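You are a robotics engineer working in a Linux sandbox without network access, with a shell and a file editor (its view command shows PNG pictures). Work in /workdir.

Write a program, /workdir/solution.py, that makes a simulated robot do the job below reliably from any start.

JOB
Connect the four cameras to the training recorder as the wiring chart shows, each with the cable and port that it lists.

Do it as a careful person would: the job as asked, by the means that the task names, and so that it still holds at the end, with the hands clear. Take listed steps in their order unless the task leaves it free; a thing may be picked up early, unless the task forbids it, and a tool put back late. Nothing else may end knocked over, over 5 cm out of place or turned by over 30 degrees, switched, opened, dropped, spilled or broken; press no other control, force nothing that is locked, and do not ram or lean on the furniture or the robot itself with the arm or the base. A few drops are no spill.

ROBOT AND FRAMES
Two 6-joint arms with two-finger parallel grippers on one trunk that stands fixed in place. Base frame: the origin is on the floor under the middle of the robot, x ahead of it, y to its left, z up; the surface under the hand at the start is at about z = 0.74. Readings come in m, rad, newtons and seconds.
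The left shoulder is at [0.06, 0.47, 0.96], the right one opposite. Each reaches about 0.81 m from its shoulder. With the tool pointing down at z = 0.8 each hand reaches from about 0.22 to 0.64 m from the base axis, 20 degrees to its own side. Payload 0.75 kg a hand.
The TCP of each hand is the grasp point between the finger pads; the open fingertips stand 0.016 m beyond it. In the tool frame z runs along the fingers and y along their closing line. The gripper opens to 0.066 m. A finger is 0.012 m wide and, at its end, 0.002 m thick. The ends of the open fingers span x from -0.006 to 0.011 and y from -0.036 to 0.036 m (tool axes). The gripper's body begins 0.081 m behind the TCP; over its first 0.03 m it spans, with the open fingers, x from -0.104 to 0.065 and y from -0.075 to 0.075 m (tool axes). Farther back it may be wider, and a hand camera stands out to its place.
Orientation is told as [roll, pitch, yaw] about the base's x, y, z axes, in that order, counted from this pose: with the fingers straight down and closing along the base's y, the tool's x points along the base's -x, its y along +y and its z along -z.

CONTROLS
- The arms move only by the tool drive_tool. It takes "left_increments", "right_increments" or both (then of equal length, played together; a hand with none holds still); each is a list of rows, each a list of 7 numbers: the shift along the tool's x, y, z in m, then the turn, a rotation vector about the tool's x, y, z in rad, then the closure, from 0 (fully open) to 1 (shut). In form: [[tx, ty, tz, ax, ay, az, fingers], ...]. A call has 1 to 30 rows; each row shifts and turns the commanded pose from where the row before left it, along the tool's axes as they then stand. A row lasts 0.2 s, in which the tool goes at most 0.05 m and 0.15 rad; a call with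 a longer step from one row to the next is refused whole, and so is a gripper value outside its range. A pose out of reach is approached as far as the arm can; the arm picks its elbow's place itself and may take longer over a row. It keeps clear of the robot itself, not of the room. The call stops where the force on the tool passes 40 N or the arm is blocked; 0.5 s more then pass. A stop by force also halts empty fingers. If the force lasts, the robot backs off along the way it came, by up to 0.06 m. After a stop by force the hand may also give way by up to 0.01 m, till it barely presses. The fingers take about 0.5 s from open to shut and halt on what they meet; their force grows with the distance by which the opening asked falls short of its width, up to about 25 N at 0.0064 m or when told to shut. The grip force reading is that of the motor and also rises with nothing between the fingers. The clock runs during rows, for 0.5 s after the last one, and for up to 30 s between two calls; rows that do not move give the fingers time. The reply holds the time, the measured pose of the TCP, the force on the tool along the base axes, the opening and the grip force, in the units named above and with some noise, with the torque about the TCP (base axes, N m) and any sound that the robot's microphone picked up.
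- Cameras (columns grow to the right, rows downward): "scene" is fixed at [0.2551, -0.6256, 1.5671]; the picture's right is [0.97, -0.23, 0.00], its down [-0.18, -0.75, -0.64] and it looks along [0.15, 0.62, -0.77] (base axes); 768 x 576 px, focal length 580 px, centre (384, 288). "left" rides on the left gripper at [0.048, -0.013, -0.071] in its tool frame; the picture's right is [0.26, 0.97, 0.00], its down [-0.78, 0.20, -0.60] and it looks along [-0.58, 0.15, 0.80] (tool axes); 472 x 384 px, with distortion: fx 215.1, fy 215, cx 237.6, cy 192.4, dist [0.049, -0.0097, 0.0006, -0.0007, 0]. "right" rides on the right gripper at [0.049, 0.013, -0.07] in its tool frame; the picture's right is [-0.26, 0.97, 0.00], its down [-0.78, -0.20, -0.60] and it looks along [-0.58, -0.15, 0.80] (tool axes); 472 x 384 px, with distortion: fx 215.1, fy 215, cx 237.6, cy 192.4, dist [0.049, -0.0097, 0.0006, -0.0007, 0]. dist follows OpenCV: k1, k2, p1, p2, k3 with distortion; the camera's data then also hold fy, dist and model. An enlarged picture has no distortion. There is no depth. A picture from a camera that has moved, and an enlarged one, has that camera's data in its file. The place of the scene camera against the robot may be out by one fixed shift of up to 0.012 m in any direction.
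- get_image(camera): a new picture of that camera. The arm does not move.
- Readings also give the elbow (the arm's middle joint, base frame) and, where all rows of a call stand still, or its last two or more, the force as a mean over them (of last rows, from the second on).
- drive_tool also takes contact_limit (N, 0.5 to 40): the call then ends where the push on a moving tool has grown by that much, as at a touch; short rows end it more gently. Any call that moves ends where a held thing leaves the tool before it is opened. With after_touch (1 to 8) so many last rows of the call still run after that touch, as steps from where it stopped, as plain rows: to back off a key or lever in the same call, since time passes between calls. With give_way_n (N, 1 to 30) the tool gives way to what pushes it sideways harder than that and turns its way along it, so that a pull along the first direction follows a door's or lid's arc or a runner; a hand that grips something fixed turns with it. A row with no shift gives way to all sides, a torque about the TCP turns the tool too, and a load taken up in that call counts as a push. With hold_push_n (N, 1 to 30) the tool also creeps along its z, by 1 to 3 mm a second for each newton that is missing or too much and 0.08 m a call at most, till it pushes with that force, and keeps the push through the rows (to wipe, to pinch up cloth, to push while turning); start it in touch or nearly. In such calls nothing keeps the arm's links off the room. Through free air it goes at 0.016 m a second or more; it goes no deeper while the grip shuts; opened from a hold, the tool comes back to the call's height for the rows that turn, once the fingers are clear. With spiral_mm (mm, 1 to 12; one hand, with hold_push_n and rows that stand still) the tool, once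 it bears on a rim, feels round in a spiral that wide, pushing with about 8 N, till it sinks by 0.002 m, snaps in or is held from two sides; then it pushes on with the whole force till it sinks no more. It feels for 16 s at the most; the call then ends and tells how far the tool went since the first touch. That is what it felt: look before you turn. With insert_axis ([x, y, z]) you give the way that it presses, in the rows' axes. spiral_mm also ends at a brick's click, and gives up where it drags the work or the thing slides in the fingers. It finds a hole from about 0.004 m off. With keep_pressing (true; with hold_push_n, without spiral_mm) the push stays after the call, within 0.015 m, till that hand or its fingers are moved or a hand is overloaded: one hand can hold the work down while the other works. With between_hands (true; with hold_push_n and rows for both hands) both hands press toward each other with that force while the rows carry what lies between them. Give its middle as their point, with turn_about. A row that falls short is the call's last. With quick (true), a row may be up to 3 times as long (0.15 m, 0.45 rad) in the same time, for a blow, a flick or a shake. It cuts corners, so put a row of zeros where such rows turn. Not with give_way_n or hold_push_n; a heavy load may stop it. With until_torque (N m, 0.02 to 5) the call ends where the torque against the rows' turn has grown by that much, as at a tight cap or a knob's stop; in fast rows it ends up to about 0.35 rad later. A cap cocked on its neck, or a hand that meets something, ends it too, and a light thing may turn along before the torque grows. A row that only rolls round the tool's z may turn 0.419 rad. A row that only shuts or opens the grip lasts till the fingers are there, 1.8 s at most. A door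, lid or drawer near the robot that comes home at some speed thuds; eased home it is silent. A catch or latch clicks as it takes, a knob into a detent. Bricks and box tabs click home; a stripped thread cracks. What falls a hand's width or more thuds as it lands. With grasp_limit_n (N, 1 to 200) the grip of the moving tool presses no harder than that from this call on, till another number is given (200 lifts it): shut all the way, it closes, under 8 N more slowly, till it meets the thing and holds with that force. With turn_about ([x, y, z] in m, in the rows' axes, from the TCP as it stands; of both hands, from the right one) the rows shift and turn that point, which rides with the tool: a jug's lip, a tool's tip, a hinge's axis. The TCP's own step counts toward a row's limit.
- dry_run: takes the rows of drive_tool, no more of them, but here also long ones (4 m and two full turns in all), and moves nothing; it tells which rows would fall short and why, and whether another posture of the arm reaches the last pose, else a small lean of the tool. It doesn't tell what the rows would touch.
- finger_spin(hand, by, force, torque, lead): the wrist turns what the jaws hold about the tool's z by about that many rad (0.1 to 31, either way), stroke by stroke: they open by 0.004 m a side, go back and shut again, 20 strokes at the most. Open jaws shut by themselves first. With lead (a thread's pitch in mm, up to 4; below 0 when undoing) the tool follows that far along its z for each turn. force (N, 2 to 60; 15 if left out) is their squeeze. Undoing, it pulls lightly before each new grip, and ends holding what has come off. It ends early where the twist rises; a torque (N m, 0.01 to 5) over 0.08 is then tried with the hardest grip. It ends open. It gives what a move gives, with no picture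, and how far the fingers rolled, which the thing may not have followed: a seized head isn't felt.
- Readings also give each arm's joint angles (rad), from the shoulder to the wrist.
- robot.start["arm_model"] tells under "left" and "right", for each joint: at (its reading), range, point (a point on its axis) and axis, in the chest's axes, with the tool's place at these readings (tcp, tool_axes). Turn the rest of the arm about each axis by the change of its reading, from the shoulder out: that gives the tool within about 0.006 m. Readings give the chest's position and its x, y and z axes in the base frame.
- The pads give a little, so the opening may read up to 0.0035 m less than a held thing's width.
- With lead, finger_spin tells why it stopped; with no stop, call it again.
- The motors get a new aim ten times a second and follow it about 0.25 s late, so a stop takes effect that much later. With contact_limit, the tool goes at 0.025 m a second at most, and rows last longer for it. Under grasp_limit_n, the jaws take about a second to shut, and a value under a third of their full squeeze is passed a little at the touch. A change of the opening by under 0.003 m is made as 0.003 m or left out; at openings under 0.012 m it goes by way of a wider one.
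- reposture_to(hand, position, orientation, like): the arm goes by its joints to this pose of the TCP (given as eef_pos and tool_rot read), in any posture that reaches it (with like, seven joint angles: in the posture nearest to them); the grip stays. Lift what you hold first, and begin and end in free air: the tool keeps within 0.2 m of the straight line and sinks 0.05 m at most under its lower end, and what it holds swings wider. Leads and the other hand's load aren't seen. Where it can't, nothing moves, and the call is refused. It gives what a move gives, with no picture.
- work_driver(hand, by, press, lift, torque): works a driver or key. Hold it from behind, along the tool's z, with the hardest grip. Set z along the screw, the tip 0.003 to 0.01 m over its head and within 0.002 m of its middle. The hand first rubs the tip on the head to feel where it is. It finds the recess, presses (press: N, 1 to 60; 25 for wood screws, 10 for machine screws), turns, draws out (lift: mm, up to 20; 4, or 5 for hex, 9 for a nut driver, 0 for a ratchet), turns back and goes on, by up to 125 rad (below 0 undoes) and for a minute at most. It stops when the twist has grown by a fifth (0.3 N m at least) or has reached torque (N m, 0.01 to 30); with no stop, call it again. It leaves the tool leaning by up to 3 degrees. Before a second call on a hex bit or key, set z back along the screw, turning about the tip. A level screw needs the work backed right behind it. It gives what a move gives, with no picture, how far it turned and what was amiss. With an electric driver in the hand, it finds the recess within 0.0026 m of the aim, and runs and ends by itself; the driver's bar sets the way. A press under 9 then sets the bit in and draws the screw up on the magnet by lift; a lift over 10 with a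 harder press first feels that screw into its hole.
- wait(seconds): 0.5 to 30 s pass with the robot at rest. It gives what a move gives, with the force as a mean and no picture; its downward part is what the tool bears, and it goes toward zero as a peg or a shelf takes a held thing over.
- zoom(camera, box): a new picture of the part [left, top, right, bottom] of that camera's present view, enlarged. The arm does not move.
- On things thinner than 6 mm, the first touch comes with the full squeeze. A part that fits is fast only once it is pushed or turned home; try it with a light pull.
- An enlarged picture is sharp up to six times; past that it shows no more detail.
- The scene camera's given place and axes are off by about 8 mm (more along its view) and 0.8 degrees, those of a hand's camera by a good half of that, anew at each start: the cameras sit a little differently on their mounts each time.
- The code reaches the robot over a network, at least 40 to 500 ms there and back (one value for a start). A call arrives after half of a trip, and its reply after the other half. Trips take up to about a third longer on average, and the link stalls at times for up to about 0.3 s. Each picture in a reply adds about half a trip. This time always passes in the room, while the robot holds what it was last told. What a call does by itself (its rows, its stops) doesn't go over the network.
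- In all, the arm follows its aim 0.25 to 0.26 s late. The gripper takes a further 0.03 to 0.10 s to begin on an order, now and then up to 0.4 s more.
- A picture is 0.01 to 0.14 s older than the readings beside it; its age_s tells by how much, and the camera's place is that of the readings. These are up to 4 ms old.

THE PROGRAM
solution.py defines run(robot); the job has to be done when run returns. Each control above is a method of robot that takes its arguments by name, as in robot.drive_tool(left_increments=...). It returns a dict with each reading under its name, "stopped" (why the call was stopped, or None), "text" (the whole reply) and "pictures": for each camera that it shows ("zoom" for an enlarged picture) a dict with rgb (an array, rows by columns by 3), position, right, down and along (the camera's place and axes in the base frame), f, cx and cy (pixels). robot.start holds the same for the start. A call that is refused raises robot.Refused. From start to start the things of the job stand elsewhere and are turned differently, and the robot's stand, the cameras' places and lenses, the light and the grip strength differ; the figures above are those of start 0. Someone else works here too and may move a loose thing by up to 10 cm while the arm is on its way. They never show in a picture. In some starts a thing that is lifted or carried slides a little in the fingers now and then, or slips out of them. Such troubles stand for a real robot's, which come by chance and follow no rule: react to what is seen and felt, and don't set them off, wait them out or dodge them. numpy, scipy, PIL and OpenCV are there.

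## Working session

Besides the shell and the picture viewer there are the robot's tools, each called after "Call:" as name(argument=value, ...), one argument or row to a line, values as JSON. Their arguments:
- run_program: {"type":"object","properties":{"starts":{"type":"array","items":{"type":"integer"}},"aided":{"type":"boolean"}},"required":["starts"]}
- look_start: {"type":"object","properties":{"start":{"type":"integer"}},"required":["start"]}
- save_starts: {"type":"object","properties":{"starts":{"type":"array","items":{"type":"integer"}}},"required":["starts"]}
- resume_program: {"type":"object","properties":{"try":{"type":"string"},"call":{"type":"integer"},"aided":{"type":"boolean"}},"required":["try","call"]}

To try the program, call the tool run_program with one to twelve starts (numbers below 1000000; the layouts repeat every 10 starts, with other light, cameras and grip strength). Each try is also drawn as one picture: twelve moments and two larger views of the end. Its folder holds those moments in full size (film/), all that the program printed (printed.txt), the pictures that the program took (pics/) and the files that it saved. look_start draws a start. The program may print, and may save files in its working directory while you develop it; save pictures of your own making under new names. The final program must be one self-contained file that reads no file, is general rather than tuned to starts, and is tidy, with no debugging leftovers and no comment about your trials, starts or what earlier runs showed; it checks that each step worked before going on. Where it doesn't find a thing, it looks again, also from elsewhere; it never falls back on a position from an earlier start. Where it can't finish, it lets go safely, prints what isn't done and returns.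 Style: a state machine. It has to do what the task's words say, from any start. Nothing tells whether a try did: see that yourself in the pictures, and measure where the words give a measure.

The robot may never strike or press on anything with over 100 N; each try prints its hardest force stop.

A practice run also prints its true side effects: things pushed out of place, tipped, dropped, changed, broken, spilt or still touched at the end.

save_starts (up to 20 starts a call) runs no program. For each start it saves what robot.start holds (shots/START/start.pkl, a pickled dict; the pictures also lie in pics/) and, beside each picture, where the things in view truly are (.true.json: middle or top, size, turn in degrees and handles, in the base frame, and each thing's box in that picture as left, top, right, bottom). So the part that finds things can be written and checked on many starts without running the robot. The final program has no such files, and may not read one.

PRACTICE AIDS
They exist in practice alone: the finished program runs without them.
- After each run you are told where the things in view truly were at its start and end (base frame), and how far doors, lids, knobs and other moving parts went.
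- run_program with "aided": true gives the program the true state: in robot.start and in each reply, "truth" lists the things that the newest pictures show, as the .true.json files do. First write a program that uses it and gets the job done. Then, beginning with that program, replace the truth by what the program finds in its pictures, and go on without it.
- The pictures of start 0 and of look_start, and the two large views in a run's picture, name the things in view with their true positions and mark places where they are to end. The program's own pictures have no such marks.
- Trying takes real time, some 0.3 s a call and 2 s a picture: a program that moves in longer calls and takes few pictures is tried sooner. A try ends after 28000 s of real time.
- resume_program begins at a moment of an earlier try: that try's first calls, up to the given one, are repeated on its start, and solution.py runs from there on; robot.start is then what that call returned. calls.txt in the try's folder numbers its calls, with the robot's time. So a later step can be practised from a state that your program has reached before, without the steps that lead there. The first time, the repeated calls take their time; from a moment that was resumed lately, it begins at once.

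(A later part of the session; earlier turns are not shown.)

View /workdir/pics/a.png

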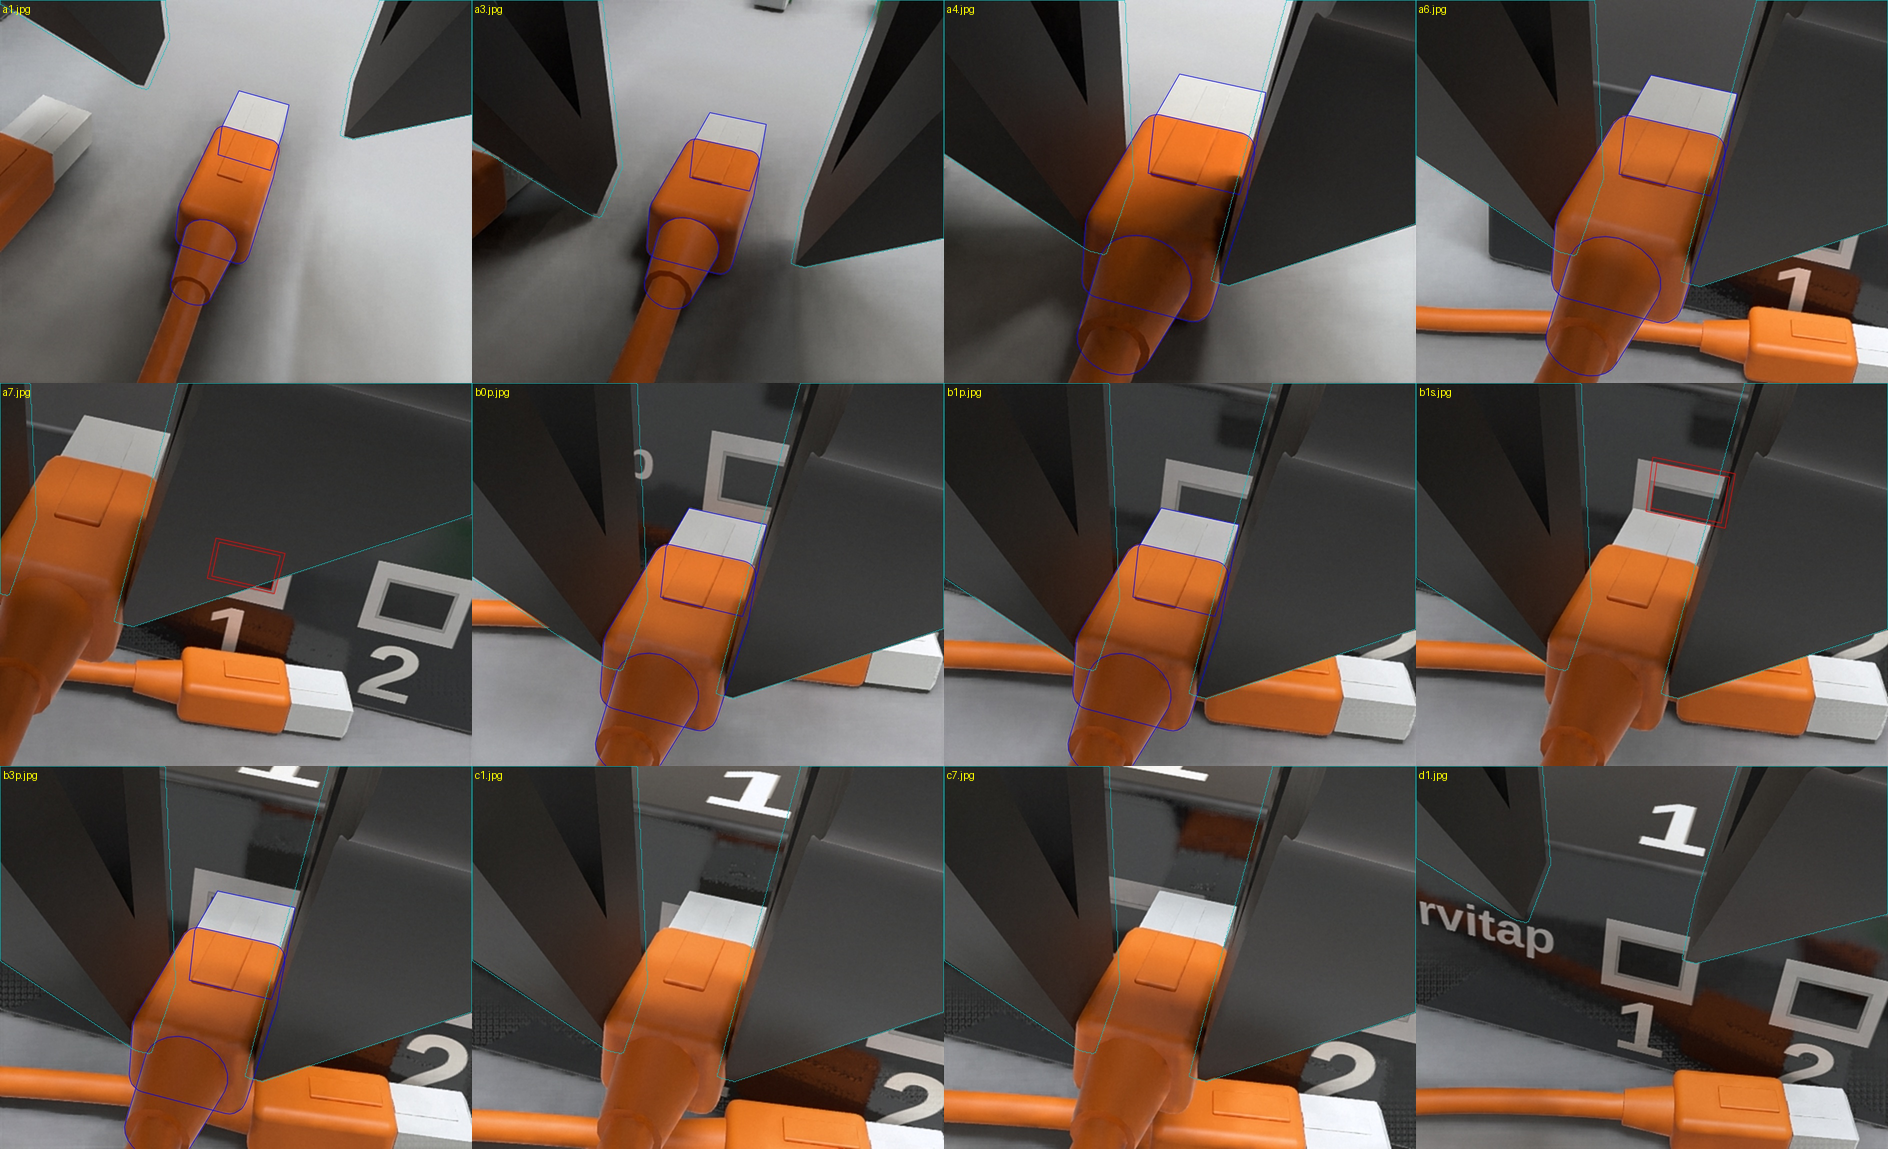

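```bash
cd /workdir; ls; ls src dev runs; wc -l src/* dev/*; cat src/10_geometry.py src/20_arm.py
```

```text
__pycache__
dev
pics
runs
shots
solution.py
src
start0
dev:
a1.py
a2.py
a3.py
a4.py
a5.py
a6.py
a7.py
a8.py
a9.py
build.sh
e1.py
e2.py
e3.py
e4.py
e5.py
explib.py
kin.py
logwrap.py
mont.py
vis0.py
xcommon.py

runs:
002_start1
003_start0
004_start0
005_start5
006_start0
007_start0

src:
10_geometry.py
20_arm.py
30_vision.py
40_models.py
50_hand.py
   88 src/10_geometry.py
  151 src/20_arm.py
  147 src/30_vision.py
  152 src/40_models.py
   56 src/50_hand.py
   18 dev/a1.py
    8 dev/a2.py
   72 dev/a3.py
   72 dev/a4.py
   44 dev/a5.py
   15 dev/a6.py
   15 dev/a7.py
   19 dev/a8.py
   20 dev/a9.py
    3 dev/build.sh
   25 dev/e1.py
   20 dev/e2.py
   27 dev/e3.py
   39 dev/e4.py
   69 dev/e5.py
   47 dev/explib.py
   30 dev/kin.py
   28 dev/logwrap.py
   15 dev/mont.py
   51 dev/vis0.py
   10 dev/xcommon.py
 1241 total
"""Wire the cameras to the recorder as the wall chart shows."""
import cv2
import numpy as np
from scipy.ndimage import gaussian_filter1d, map_coordinates
from scipy.optimize import linear_sum_assignment
from scipy.spatial.transform import Rotation

MM = 1e-3
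DEG = np.pi / 180
X, Y, Z = np.eye(3)
TABLE_Z = 0.74
FINGERS_DOWN = np.diag([-1.0, 1.0, -1.0])


# ---------------------------------------------------------------- geometry

def turn(vector):
    return cv2.Rodrigues(np.asarray(vector, float))[0]


def turn_vector(matrix):
    return Rotation.from_matrix(matrix).as_rotvec()


def unit(vectors):
    return vectors / (np.linalg.norm(vectors, axis=-1, keepdims=True) + 1e-12)


def wrap(angle):
    return (angle + np.pi) % (2 * np.pi) - np.pi


def orthonormal(matrix):
    u, _, vt = np.linalg.svd(matrix)
    return u @ vt


class Pose:
    """A place t with axes R."""

    def __init__(self, t=(0, 0, 0), R=np.eye(3)):
        self.t, self.R = np.array(t, float), np.array(R, float)

    def __matmul__(self, other):
        return Pose(self.R @ other.t + self.t, self.R @ other.R)

    def __call__(self, points):
        return np.asarray(points) @ self.R.T + self.t

    @property
    def inverse(self):
        return Pose(-self.R.T @ self.t, self.R.T)

    @property
    def heading(self):
        return np.arctan2(self.R[1, 0], self.R[0, 0])

    def shifted(self, offset):
        return Pose(self.t + offset, self.R)

    def nudged(self, step):
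        """Shift by step[:3] and turn by step[3:], both in the pose's own axes."""
        return self @ Pose(step[:3], turn(step[3:]))

    def step_to(self, other):
        return np.r_[self.R.T @ (other.t - self.t), turn_vector(self.R.T @ other.R)]

    def distance(self, other):
        step = self.step_to(other)
        return np.linalg.norm(step[:3]), np.linalg.norm(step[3:])

    def line_to(self, other, stride, swing):
        """Poses along the straight way to other, which is the last of them."""
        length, angle = self.distance(other)
        count = max(1, int(np.ceil(max(length / stride, angle / swing))))
        step = self.step_to(other)
        return [self.nudged(step * (i + 1) / count) for i in range(count)]


def level(point, heading):
    return Pose(point, turn(Z * heading))


def tool_pose(point, heading=0.0, tilt=0.0):
    """The tool facing along heading, its fingers tilted forward from straight down."""
    return Pose(point, turn(Z * heading) @ turn(-Y * tilt) @ FINGERS_DOWN)


# ---------------------------------------------------------------- arms

FULL_OPENING = 0.066
JOINTS = [0, 1, 3, 4, 5, 6]


class Chain:
    """Kinematics of one arm."""

    def __init__(self, model, chest):
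        self.zero = np.array(model['at'])[JOINTS]
        self.limits = np.array(model['range'])[JOINTS]
        self.points = chest(np.array(model['point'])[JOINTS])
        self.axes = unit(np.array(model['axis'])[JOINTS] @ chest.R.T)
        self.tool = chest @ Pose(model['tcp'], orthonormal(np.array(model['tool_axes']).T))

    def forward(self, q):
        """The tool's pose and its Jacobian."""
        R, t, axes, points = np.eye(3), np.zeros(3), [], []
        for axis, point, angle in zip(self.axes, self.points, q - self.zero):
            axes.append(R @ axis)
            points.append(R @ point + t)
            joint = turn(axis * angle)
            t, R = t + R @ (point - joint @ point), R @ joint
        tool = Pose(t, R) @ self.tool
        return tool, np.vstack([np.cross(axes, tool.t - np.array(points)).T, np.transpose(axes)])

    def solve(self, pose, q):
        """The joint angles near q that give the pose, or None."""
        for _ in range(30):
            tool, J = self.forward(q)
            error = np.r_[pose.t - tool.t, turn_vector(pose.R @ tool.R.T)]
            if np.abs(error).max() < 1e-5:
                return q
            step = np.linalg.solve(J.T @ J + 1e-6 * np.eye(6), J.T @ error)
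            q = q + step * min(1.0, 0.4 / np.abs(step).max())
        return None


class Arm:
    """One arm with its gripper. Its joints stick within a band around their aim,
    so each move leads every joint by the edge of that band."""

    def __init__(self, robot, side, readings):
        self.robot, self.side, self.readings = robot, side, readings
        self.sign = 1 if side == 'left' else -1
        chest = Pose(readings['chest position'], np.array(readings['chest axes']).T)
        self.chain = Chain(readings['arm_model'][side], chest)
        self.aim = self.pose
        self.closure = 1 - self.width / FULL_OPENING
        self.band = np.array([8, 36, 16, 6, 9, 10]) * 1e-3
        self.centre = np.zeros(6)

    @property
    def pose(self):
        R = Rotation.from_euler('xyz', self.readings[self.side + '_tool_rot']).as_matrix()
        return Pose(self.readings[self.side + '_eef_pos'], R @ FINGERS_DOWN)

    @property
    def joints(self):
        rough = np.array(self.readings[self.side + '_joint angles'])[JOINTS]
        fine = self.chain.solve(self.pose, rough)
        return rough if fine is None else fine

    @property
    def width(self):
        return self.readings[self.side + '_width']

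    @property
    def lead(self):
        """How far each joint's aim is ahead of the joint."""
        q = self.joints
        aimed = self.chain.solve(self.aim, q)
        return self.centre.copy() if aimed is None else aimed - q

    def drive(self, aims, rest=0, **options):
        """Play the aims as rows; the reply of the last call."""
        aims = list(aims)
        aims += (aims[-1:] or [self.aim]) * rest
        while aims:
            part, aims = aims[:30], aims[30:]
            rows = [[*map(float, a.step_to(b)), float(self.closure)]
                    for a, b in zip([self.aim] + part, part)]
            reply = self.robot.drive_tool(**{self.side + '_increments': rows}, **options)
            self.readings.update(reply)
            self.aim = part[-1]
            if reply['stopped']:
                self.aim = self.pose
                break
        return reply

    def open_to(self, width):
        self.closure = float(np.clip(1 - width / FULL_OPENING, 0, 1))
        self.drive([], rest=3)

    def travel(self, *goals, stride=0.03):
        """Move along straight lines through the goals; True if nothing stopped it."""
        aims, last = [], self.aim
        for goal in goals:
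            aims += last.line_to(goal, stride, 0.12)
            last = goal
        return not self.drive(aims)['stopped']

    def glide(self, goal, stride=0.01, extra=0.0, **options):
        """A short straight move with the joints' sticking made up for."""
        start, lead = self.joints, self.lead
        q, aims = start, []
        for pose in self.pose.line_to(goal, stride, 0.08):
            after = self.chain.solve(pose, q)
            if after is None:
                return False
            moving = np.abs(after - q) > 3e-4
            lead = np.where(moving, self.centre + np.sign(after - q) * self.band / 2, lead)
            if not aims:
                aims.append(self.chain.forward(q + lead)[0])
            aims.append(self.chain.forward(after + lead + extra)[0])
            q = after
        rows = [p for a, b in zip([self.aim] + aims, aims) for p in a.line_to(b, 0.045, 0.14)]
        if self.drive(rows, rest=1, **options)['stopped']:
            return False
        if not np.any(extra):
            self.learn_band(self.joints - start)
        return True

    def learn_band(self, moved):
        """A joint that moved rests at an edge of its band; one that did not, within it."""
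        lead = self.lead
        within = np.clip(self.centre, lead - self.band / 2, lead + self.band / 2)
        self.centre = np.where(np.abs(moved) > 1e-3, lead - np.sign(moved) * self.band / 2, within)

    def measure_band(self):
        """Rock all joints to and fro in free air."""
        q, leads = self.joints, []
        for way in (1, -1, 1):
            self.travel(self.chain.forward(q + way * np.array([3, 5, -4, 3, 3, 3]) * 0.01)[0], stride=0.02)
            self.drive([], rest=1)
            leads.append(self.lead)
        self.band = np.clip(np.abs(leads[2] - leads[1]), 0.002, 0.08)
        self.centre = (leads[2] + leads[1]) / 2

    def place(self, goal, tolerance=0.5 * MM, tries=5):
        """Bring the tool's reading to the goal."""
        for _ in range(tries):
            length, angle = self.pose.distance(goal)
            if length < tolerance and angle < tolerance * 15:
                return True
            if not self.glide(goal, stride=0.02):
                return False
        return self.pose.distance(goal)[0] < 3 * tolerance
```

```bash
cd /workdir; cat src/30_vision.py src/40_models.py src/50_hand.py
```

```text
# ---------------------------------------------------------------- pictures

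class View:
    """An enlarged (so undistorted) picture with its camera's pose."""

    def __init__(self, picture, offset=np.zeros(3), white=np.ones(3)):
        axes = orthonormal(np.c_[picture['right'], picture['down'], picture['along']])
        self.camera = Pose(picture['position'] + axes @ offset, axes)
        self.f = picture['f']
        self.centre = np.array([picture['cx'], picture['cy']]) - 0.5
        self.rgb = picture['rgb'].astype(np.float32) / np.float32(white)
        self.grey = self.rgb.mean(2)
        self.size = np.array(self.grey.shape[::-1])
        red, green, blue = np.moveaxis(self.rgb, 2, 0)
        self.chroma = (red - (green + blue) / 2) + 0.866j * (green - blue)
        self.saturation = np.abs(self.chroma) / (self.rgb.max(2) + 20)
        self.fingers = np.zeros(self.grey.shape, bool)
        self.near_finger = self.fingers

    def project(self, points):
        local = self.camera.inverse(points)
        return local[..., :2] / np.maximum(local[..., 2:], 1e-3) * self.f + self.centre

    def ray(self, pixels):
        flat = (np.asarray(pixels, float) - self.centre) / self.f
        return np.concatenate([flat, np.ones(flat.shape[:-1] + (1,))], -1) @ self.camera.R.T

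    def hit(self, pixels, point, normal):
        """Where the pixels' rays meet a plane."""
        rays = self.ray(pixels)
        return self.camera.t + rays * ((point - self.camera.t) @ normal / (rays @ normal))[..., None]

    def scale(self, point):
        """Pixels to a metre at that point."""
        return self.f / max(self.camera.inverse(point)[2], 0.01)

    def inside(self, pixels, margin=3):
        return ((pixels >= margin) & (pixels <= self.size - 1 - margin)).all(-1)

    def mask(self, *solids):
        """The outline of convex solids, each given by its corners."""
        image = np.zeros(self.grey.shape, np.uint8)
        for corners in solids:
            pixels = np.clip(self.project(corners), -4000, 4000)
            cv2.fillConvexPoly(image, cv2.convexHull(np.int32(np.round(pixels))), 1)
        return image > 0

    def read(self, image, pixels, outside=0.0):
        pixels = np.float32(pixels)
        return map_coordinates(np.float32(image), [pixels[..., 1], pixels[..., 0]], order=1, cval=outside)

    def colour(self, hue, spread=None):
        """Which pixels have that hue; with None, any strong colour."""
        strong = self.saturation > 0.2
        if hue is None:
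            return strong
        return strong & (np.abs(np.angle(self.chroma * np.exp(-1j * hue))) < spread)


def grow(mask, pixels):
    size = 2 * max(1, int(round(pixels))) + 1
    return cv2.dilate(np.uint8(mask), cv2.getStructuringElement(cv2.MORPH_ELLIPSE, (size, size))) > 0


class Edges:
    """Model points where an image should rise along the given picture directions.
    A double edge rises twice, at twin pixels before and after the point."""

    def __init__(self, points, normals, image, least, twin=0.0, either_way=False):
        self.points, self.normals, self.image, self.least = points, normals, image, least
        self.twin, self.either_way = np.broadcast_to(twin, len(points)), either_way

    def search(self, view, pose, reach):
        """The pixels where the edges really are, and which of them were found."""
        pixels, normals = view.project(pose(self.points)), self.normals
        steps = np.arange(-reach - 3, reach + 3.01, 0.5)
        along = normals[:, None, ::-1] * [-1, 1]

        def slope(shift):
            line = pixels[:, None] + normals[:, None] * (steps + shift[:, None])[..., None]
            line = np.clip(line, 1, view.size - 2)
            profile = np.mean([view.read(self.image, line + k * along) for k in (-1, 0, 1)], 0)
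            rise = 2 * gaussian_filter1d(profile, 1.8, axis=1, order=1)
            return np.abs(rise) if self.either_way else np.maximum(rise, 0)

        rise = slope(self.twin)
        if self.twin.any():
            rise = (np.sqrt(rise) + np.sqrt(slope(-self.twin))) ** 2 / 4
        peak = (rise >= np.roll(rise, 1, 1)) & (rise >= np.roll(rise, -1, 1)) & (np.abs(steps) <= reach)
        score = np.where(peak, np.sqrt(rise) * np.exp(-0.4 * (steps / reach) ** 2), 0)
        rows, best = np.arange(len(pixels)), np.clip(score.argmax(1), 1, len(steps) - 2)
        before, top, after = (rise[rows, best + k] for k in (-1, 0, 1))
        offset = steps[best] + 0.25 * np.clip((after - before) / np.maximum(2 * top - before - after, 1e-6), -1, 1)
        return pixels + normals * offset[:, None], peak[rows, best] & (top > self.least)


def straight_edges(view, pose, lines, hidden, spacing=4.0):
    """Points and picture normals along lines given as (start, end, outward direction)."""
    points, tangents, outward = [], [], []
    for start, end, out in lines:
        length = np.linalg.norm(np.diff(view.project(pose([start, end])), axis=0))
        for share in np.linspace(0.12, 0.88, int(np.clip(length / spacing, 3, 30))):
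            points.append(start + (end - start) * share)
            tangents.append(unit(end - start))
            outward.append(out)
    points = np.array(points)
    pixels = view.project(pose(points))
    normals = unit(view.project(pose(points + np.array(tangents) * MM)) - pixels)[:, ::-1] * [-1, 1]
    across = ((view.project(pose(points + np.array(outward) * MM)) - pixels) * normals).sum(1)
    seen = view.inside(pixels) & (view.read(hidden, pixels, 1) < 0.5)
    return points[seen], (normals * np.sign(across)[:, None])[seen], np.abs(across)[seen] / MM


class Fit:
    """A model's pose as fitted to a picture: how many edge points agree, and what share."""

    def __init__(self, pose, count=0, share=0.0):
        self.pose, self.count, self.share = pose, count, share


def fit_edges(view, model, pose, spread, reaches, prior=None):
    """Move the pose until the edges that model(view, pose) gives lie on the picture's.
    spread holds how far (m, rad; own axes) the truth is likely to be from the prior."""
    prior, stiffness, fit = prior or pose, np.diag(1 / np.square(spread)), Fit(pose)
    for reach in reaches:
        groups = [edges for edges in model(view, pose) if len(edges.points)]
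        if not groups:
            return Fit(pose)
        targets, found = map(np.concatenate, zip(*(g.search(view, pose, reach) for g in groups)))
        points = np.concatenate([g.points for g in groups])[found]
        normals, targets = np.concatenate([g.normals for g in groups])[found], targets[found]
        if len(points) < 6:
            return Fit(pose)
        for width in (reach / 1.5, reach / 2.5, reach / 3, reach / 3):
            seen = view.camera.inverse @ pose
            local = seen(points)
            miss = ((targets - local[:, :2] / local[:, 2:] * view.f - view.centre) * normals).sum(1)
            pull = np.c_[normals, -(normals * local[:, :2]).sum(1) / local[:, 2]] * view.f / local[:, 2:] @ seen.R
            J = np.c_[pull, np.cross(points, pull)]
            weights = 1 / (1 + (miss / width) ** 2) ** 2 / max(1.0, width) ** 2
            pose = pose.nudged(np.linalg.solve(J.T * weights @ J + stiffness,
                                               J.T * weights @ miss + stiffness @ pose.step_to(prior)))
        count = int((np.abs(miss) < 1.2).sum())
        fit = Fit(pose, count, count / len(found))
    return fit


# ---------------------------------------------------------------- the fingers as seen

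TIP_FRONT, TIP_BACK, TIP_Z = -2 * MM, 8 * MM, 16 * MM


def finger_corners(side, width, length):
    """A finger's wedge (tool frame): inner front, inner back, outer back and outer
    front corner at its end, then the same that far up."""
    end = np.array([[TIP_FRONT, 0, TIP_Z], [TIP_BACK, 0, TIP_Z],
                    [TIP_BACK, 1.8 * MM, TIP_Z], [TIP_FRONT, 1.8 * MM, TIP_Z]])
    flare = np.array([[-0.331, 0.091, -1], [0.209, 0.091, -1], [0.209, 0.431, -1], [-0.331, 0.431, -1]])
    return (np.vstack([end, end + flare * length]) + Y * width / 2) * [1, side, 1]


def finger_model(width):
    def model(view, tool):
        lines = []
        for side in (1, -1):
            c = finger_corners(side, width, 22 * MM)
            lines += [(c[0], c[4], -X - side * Y), (c[0], c[1], Z - side * Y), (c[2], c[6], X + side * Y)]
        points, normals, _ = straight_edges(view, tool, lines, np.zeros_like(view.fingers))
        return [Edges(points, normals, 80 * np.log(view.grey + 10), 5)]
    return model


# ---------------------------------------------------------------- plugs

# A plug's frame lies where its boot meets its clear nose: x to the nose, z to the latch.
BOOT_LENGTH, BOOT_WIDTH, BOOT_HEIGHT = 23.3 * MM, 13.85 * MM, 11 * MM
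NOSE_LENGTH, CONE_LENGTH = 13.5 * MM, 10 * MM
LYING_Z = TABLE_Z + BOOT_HEIGHT / 2


def plug_solids():
    """Corner points of the boot, the cone behind it, the nose and a stub of cable."""
    signs = np.array([[a, b, c] for a in (1, -1) for b in (1, -1) for c in (1, -1)])
    arc = np.linspace(0, np.pi / 2, 5)
    octant = np.array([[np.cos(e) * np.cos(a), np.cos(e) * np.sin(a), np.sin(e)] for e in arc for a in arc])
    corner = np.array([BOOT_LENGTH, BOOT_WIDTH, BOOT_HEIGHT]) / 2 + (octant - 1) * 2 * MM
    boot = (corner[None] * signs[:, None]).reshape(-1, 3) - X * BOOT_LENGTH / 2
    nose = np.vstack([np.c_[np.full(4, x), signs[:4, 1:] * (np.array([5.87, 4.03]) - cut) * MM]
                      for x, cut in ((0, 0), (NOSE_LENGTH - 0.9 * MM, 0), (NOSE_LENGTH, 0.9))])
    circle = np.linspace(0, 2 * np.pi, 24, endpoint=False)

    def round_part(*rings):
        return np.vstack([np.c_[np.full(24, x), r * np.cos(circle), r * np.sin(circle)] for x, r in rings])

    end = -BOOT_LENGTH - CONE_LENGTH
    return (boot, round_part((-BOOT_LENGTH, 4.78 * MM), (end, 3.4 * MM)), nose,
            round_part((end, 2.7 * MM), (end - 6 * MM, 2.7 * MM)))


BOOT, CONE, NOSE, STUB = plug_solids()


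def silhouette(view, pose, solid, spacing=3.5):
    """Points around a convex solid's outline, with their outward picture normals."""
    pixels = view.project(pose(solid))
    first = cv2.convexHull(np.float32(pixels), clockwise=False, returnPoints=False)[:, 0]
    second = np.roll(first, -1)
    sides = pixels[second] - pixels[first]
    lengths = np.linalg.norm(sides, axis=1) + 1e-9
    starts = np.r_[0, np.cumsum(lengths)]
    marks = np.arange(0, starts[-1], max(spacing, starts[-1] / 200))
    k = np.searchsorted(starts, marks, 'right') - 1
    share = ((marks - starts[k]) / lengths[k])[:, None]
    return solid[first[k]] * (1 - share) + solid[second[k]] * share, unit(sides[k])[:, ::-1] * [1, -1]


def plug_model(cable, hidden, with_nose=True):
    def model(view, pose):
        tint = -np.real(view.chroma * np.exp(-1j * cable.hue))
        boot, cone, nose, stub = (view.mask(pose(solid)) for solid in (BOOT, CONE, NOSE, STUB))
        from_behind = pose.inverse(view.camera.t)[0] < 0
        parts = [(BOOT, cone if from_behind else cone | nose, tint, 4), (CONE, boot | stub, tint, 4)]
        if with_nose:
            parts.append((NOSE, boot | view.fingers, view.grey, 2.5))
        groups = []
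        for solid, others, image, least in parts:
            points, normals = silhouette(view, pose, solid)
            pixels = view.project(pose(points))
            seen = view.inside(pixels) & (view.read(grow(others | hidden, 2), pixels, 1) < 0.5)
            groups.append(Edges(points[seen], normals[seen], image, least, either_way=solid is NOSE))
        return groups
    return model


def plug_evidence(view, cable, hidden):
    """1 where the cable's colour shows, -1 where it does not, less where something may hide it."""
    evidence = np.where(cable.pixels(view), 1.0, np.where(view.colour(None), -0.3, -1.0))
    return np.float32(np.where(hidden, 0, evidence))


def match_plug(view, evidence, pose, shift):
    """Slide the plug's outline over the evidence by up to shift (m): the best score
    (1 is perfect) and the pose there."""
    scale = view.scale(pose.t)
    shrink = min(1.0, 1500 / scale)
    solids = [view.project(pose(solid)) * shrink for solid in (BOOT, CONE, STUB, NOSE)]
    rim, slide = max(2, int(3 * MM * scale * shrink)), int(shift * scale * shrink) + 1
    corner = np.floor(np.vstack(solids).min(0)) - rim
    size = np.int32(np.vstack(solids).max(0) - corner) + rim + 2
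    if size.max() > 400:
        return -1.0, pose
    masks = []
    for pixels in solids:
        masks.append(np.zeros(size[::-1], np.uint8))
        cv2.fillConvexPoly(masks[-1], cv2.convexHull(np.int32((pixels - corner) * 16)), 1, shift=4)
    boot, cone, stub, nose = (mask > 0 for mask in masks)
    body = boot | cone | stub
    if pose.inverse(view.camera.t)[0] > 0:
        body &= ~nose
    around = (grow(boot | cone, rim) | nose) & ~body & ~grow(stub, 1)
    template = np.float32(body / max(body.sum(), 1) - around / max(around.sum(), 1)) / 2
    warp = np.c_[np.eye(2) * shrink, slide - corner]
    window = cv2.warpAffine(evidence, warp, tuple(map(int, size + 2 * slide)))
    _, score, _, best = cv2.minMaxLoc(cv2.matchTemplate(window, template, cv2.TM_CCORR))
    return score, pose.shifted(view.camera.R[:, :2] @ (np.array(best) - slide) / (shrink * scale))


# ---------------------------------------------------------------- sockets

# A socket's frame lies in the middle of its mouth: x into it, z up.
HOLE, RIM, FRAME = np.array([12.3, 8.6]) * MM, 0.8 * MM, np.array([18.8, 17.3]) * MM
SOCKET_Z = TABLE_Z + 30 * MM


def rectangle(size, way=1):
    """The sides of a rectangle around a socket, as lines that face outward (way 1) or inward."""
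    w, h = size / 2
    corners = np.array([[0, w, h], [0, -w, h], [0, -w, -h], [0, w, -h]])
    return [(corners[i], corners[(i + 1) % 4], way * out) for i, out in enumerate((Z, -Y, -Z, Y))]


def socket_model(framed, hidden):
    def model(view, pose):
        points, normals, scale = straight_edges(view, pose, rectangle(HOLE + RIM), hidden)
        groups = [Edges(points, normals, view.grey, 2, twin=scale * RIM / 2)]
        if framed:
            points, normals, _ = straight_edges(view, pose, rectangle(FRAME, -1), hidden)
            groups.append(Edges(points, normals, view.grey, 4))
        return groups
    return model


def face_picture(view, pose, ys, zs, image=None, outside=0.0):
    """The face around a socket seen squarely; rows run down through zs, columns through ys."""
    y, z = np.meshgrid(ys, zs)
    pixels = view.project(pose(np.stack([0 * y, y, z], -1)))
    return view.read(view.grey if image is None else image, pixels, outside)


# ---------------------------------------------------------------- hands and what they see

def zoom_box(picture, local, factor):
    """The box that enlarges a camera's view around a point given in its own axes."""
    size = np.array(picture['rgb'].shape[1::-1])
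    middle = local[:2] / max(local[2], 0.01) * picture['f'] + [picture['cx'], picture['cy']]
    corner = np.clip(middle - size / factor / 2, 0, size - size / factor)
    return [float(value) for value in (*corner, *(corner + size / factor))]


class Hand(Arm):
    """An arm with the camera that rides on its gripper."""

    def __init__(self, robot, side, readings):
        super().__init__(robot, side, readings)
        self.lens = robot.start['pictures'][side]
        self.mount = self.pose.inverse @ View(self.lens).camera
        self.offset, self.white = np.zeros(3), np.ones(3)

    def look(self, point, factor):
        """An enlarged picture around a point, with the fingers marked in it."""
        box = zoom_box(self.lens, (self.pose @ self.mount).inverse(point) - self.offset, factor)
        view = View(self.robot.zoom(camera=self.side, box=box)['pictures']['zoom'], self.offset, self.white)
        view.tool = view.camera @ Pose(-self.offset) @ self.mount.inverse
        near, far = (view.mask(view.tool(finger_corners(side, self.width - 0.8 * MM, 55 * MM)))
                     for side in (-self.sign, self.sign))
        view.near_finger, view.fingers = grow(near, 2), grow(near | far, 2)
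        return view

    def calibrate(self):
        """Over the bare bench: find where the camera sits against the fingertips, and its tint."""
        view = self.look(self.pose(Z * TIP_Z), 1.6)
        fits = []
        for guess in np.vstack([np.zeros(3), np.eye(3), -np.eye(3)]) * 5 * MM:
            fits.append(fit_edges(view, finger_model(self.width), view.tool @ Pose(guess),
                                  [6 * MM] * 3 + [1e-4] * 3, (20, 14, 9, 5, 3, 2), view.tool))
        best = max(fits, key=lambda fit: fit.count)
        if best.share < 0.55:
            return False
        self.offset = self.offset + view.camera.R.T @ (view.tool.t - best.pose.t)
        bench = view.rgb[~view.fingers & (view.grey > 80) & (view.rgb.max(2) < 245) & (view.saturation < 0.3)]
        if len(bench) > 1000:
            self.white = self.white * np.median(bench / bench.mean(1, keepdims=True), 0)
        return True


class Cable:
    """A cable as the chart lists it."""

    def __init__(self, hue, spread):
        self.hue, self.spread = hue, spread

    def pixels(self, view):
        return view.colour(self.hue, self.spread)
```

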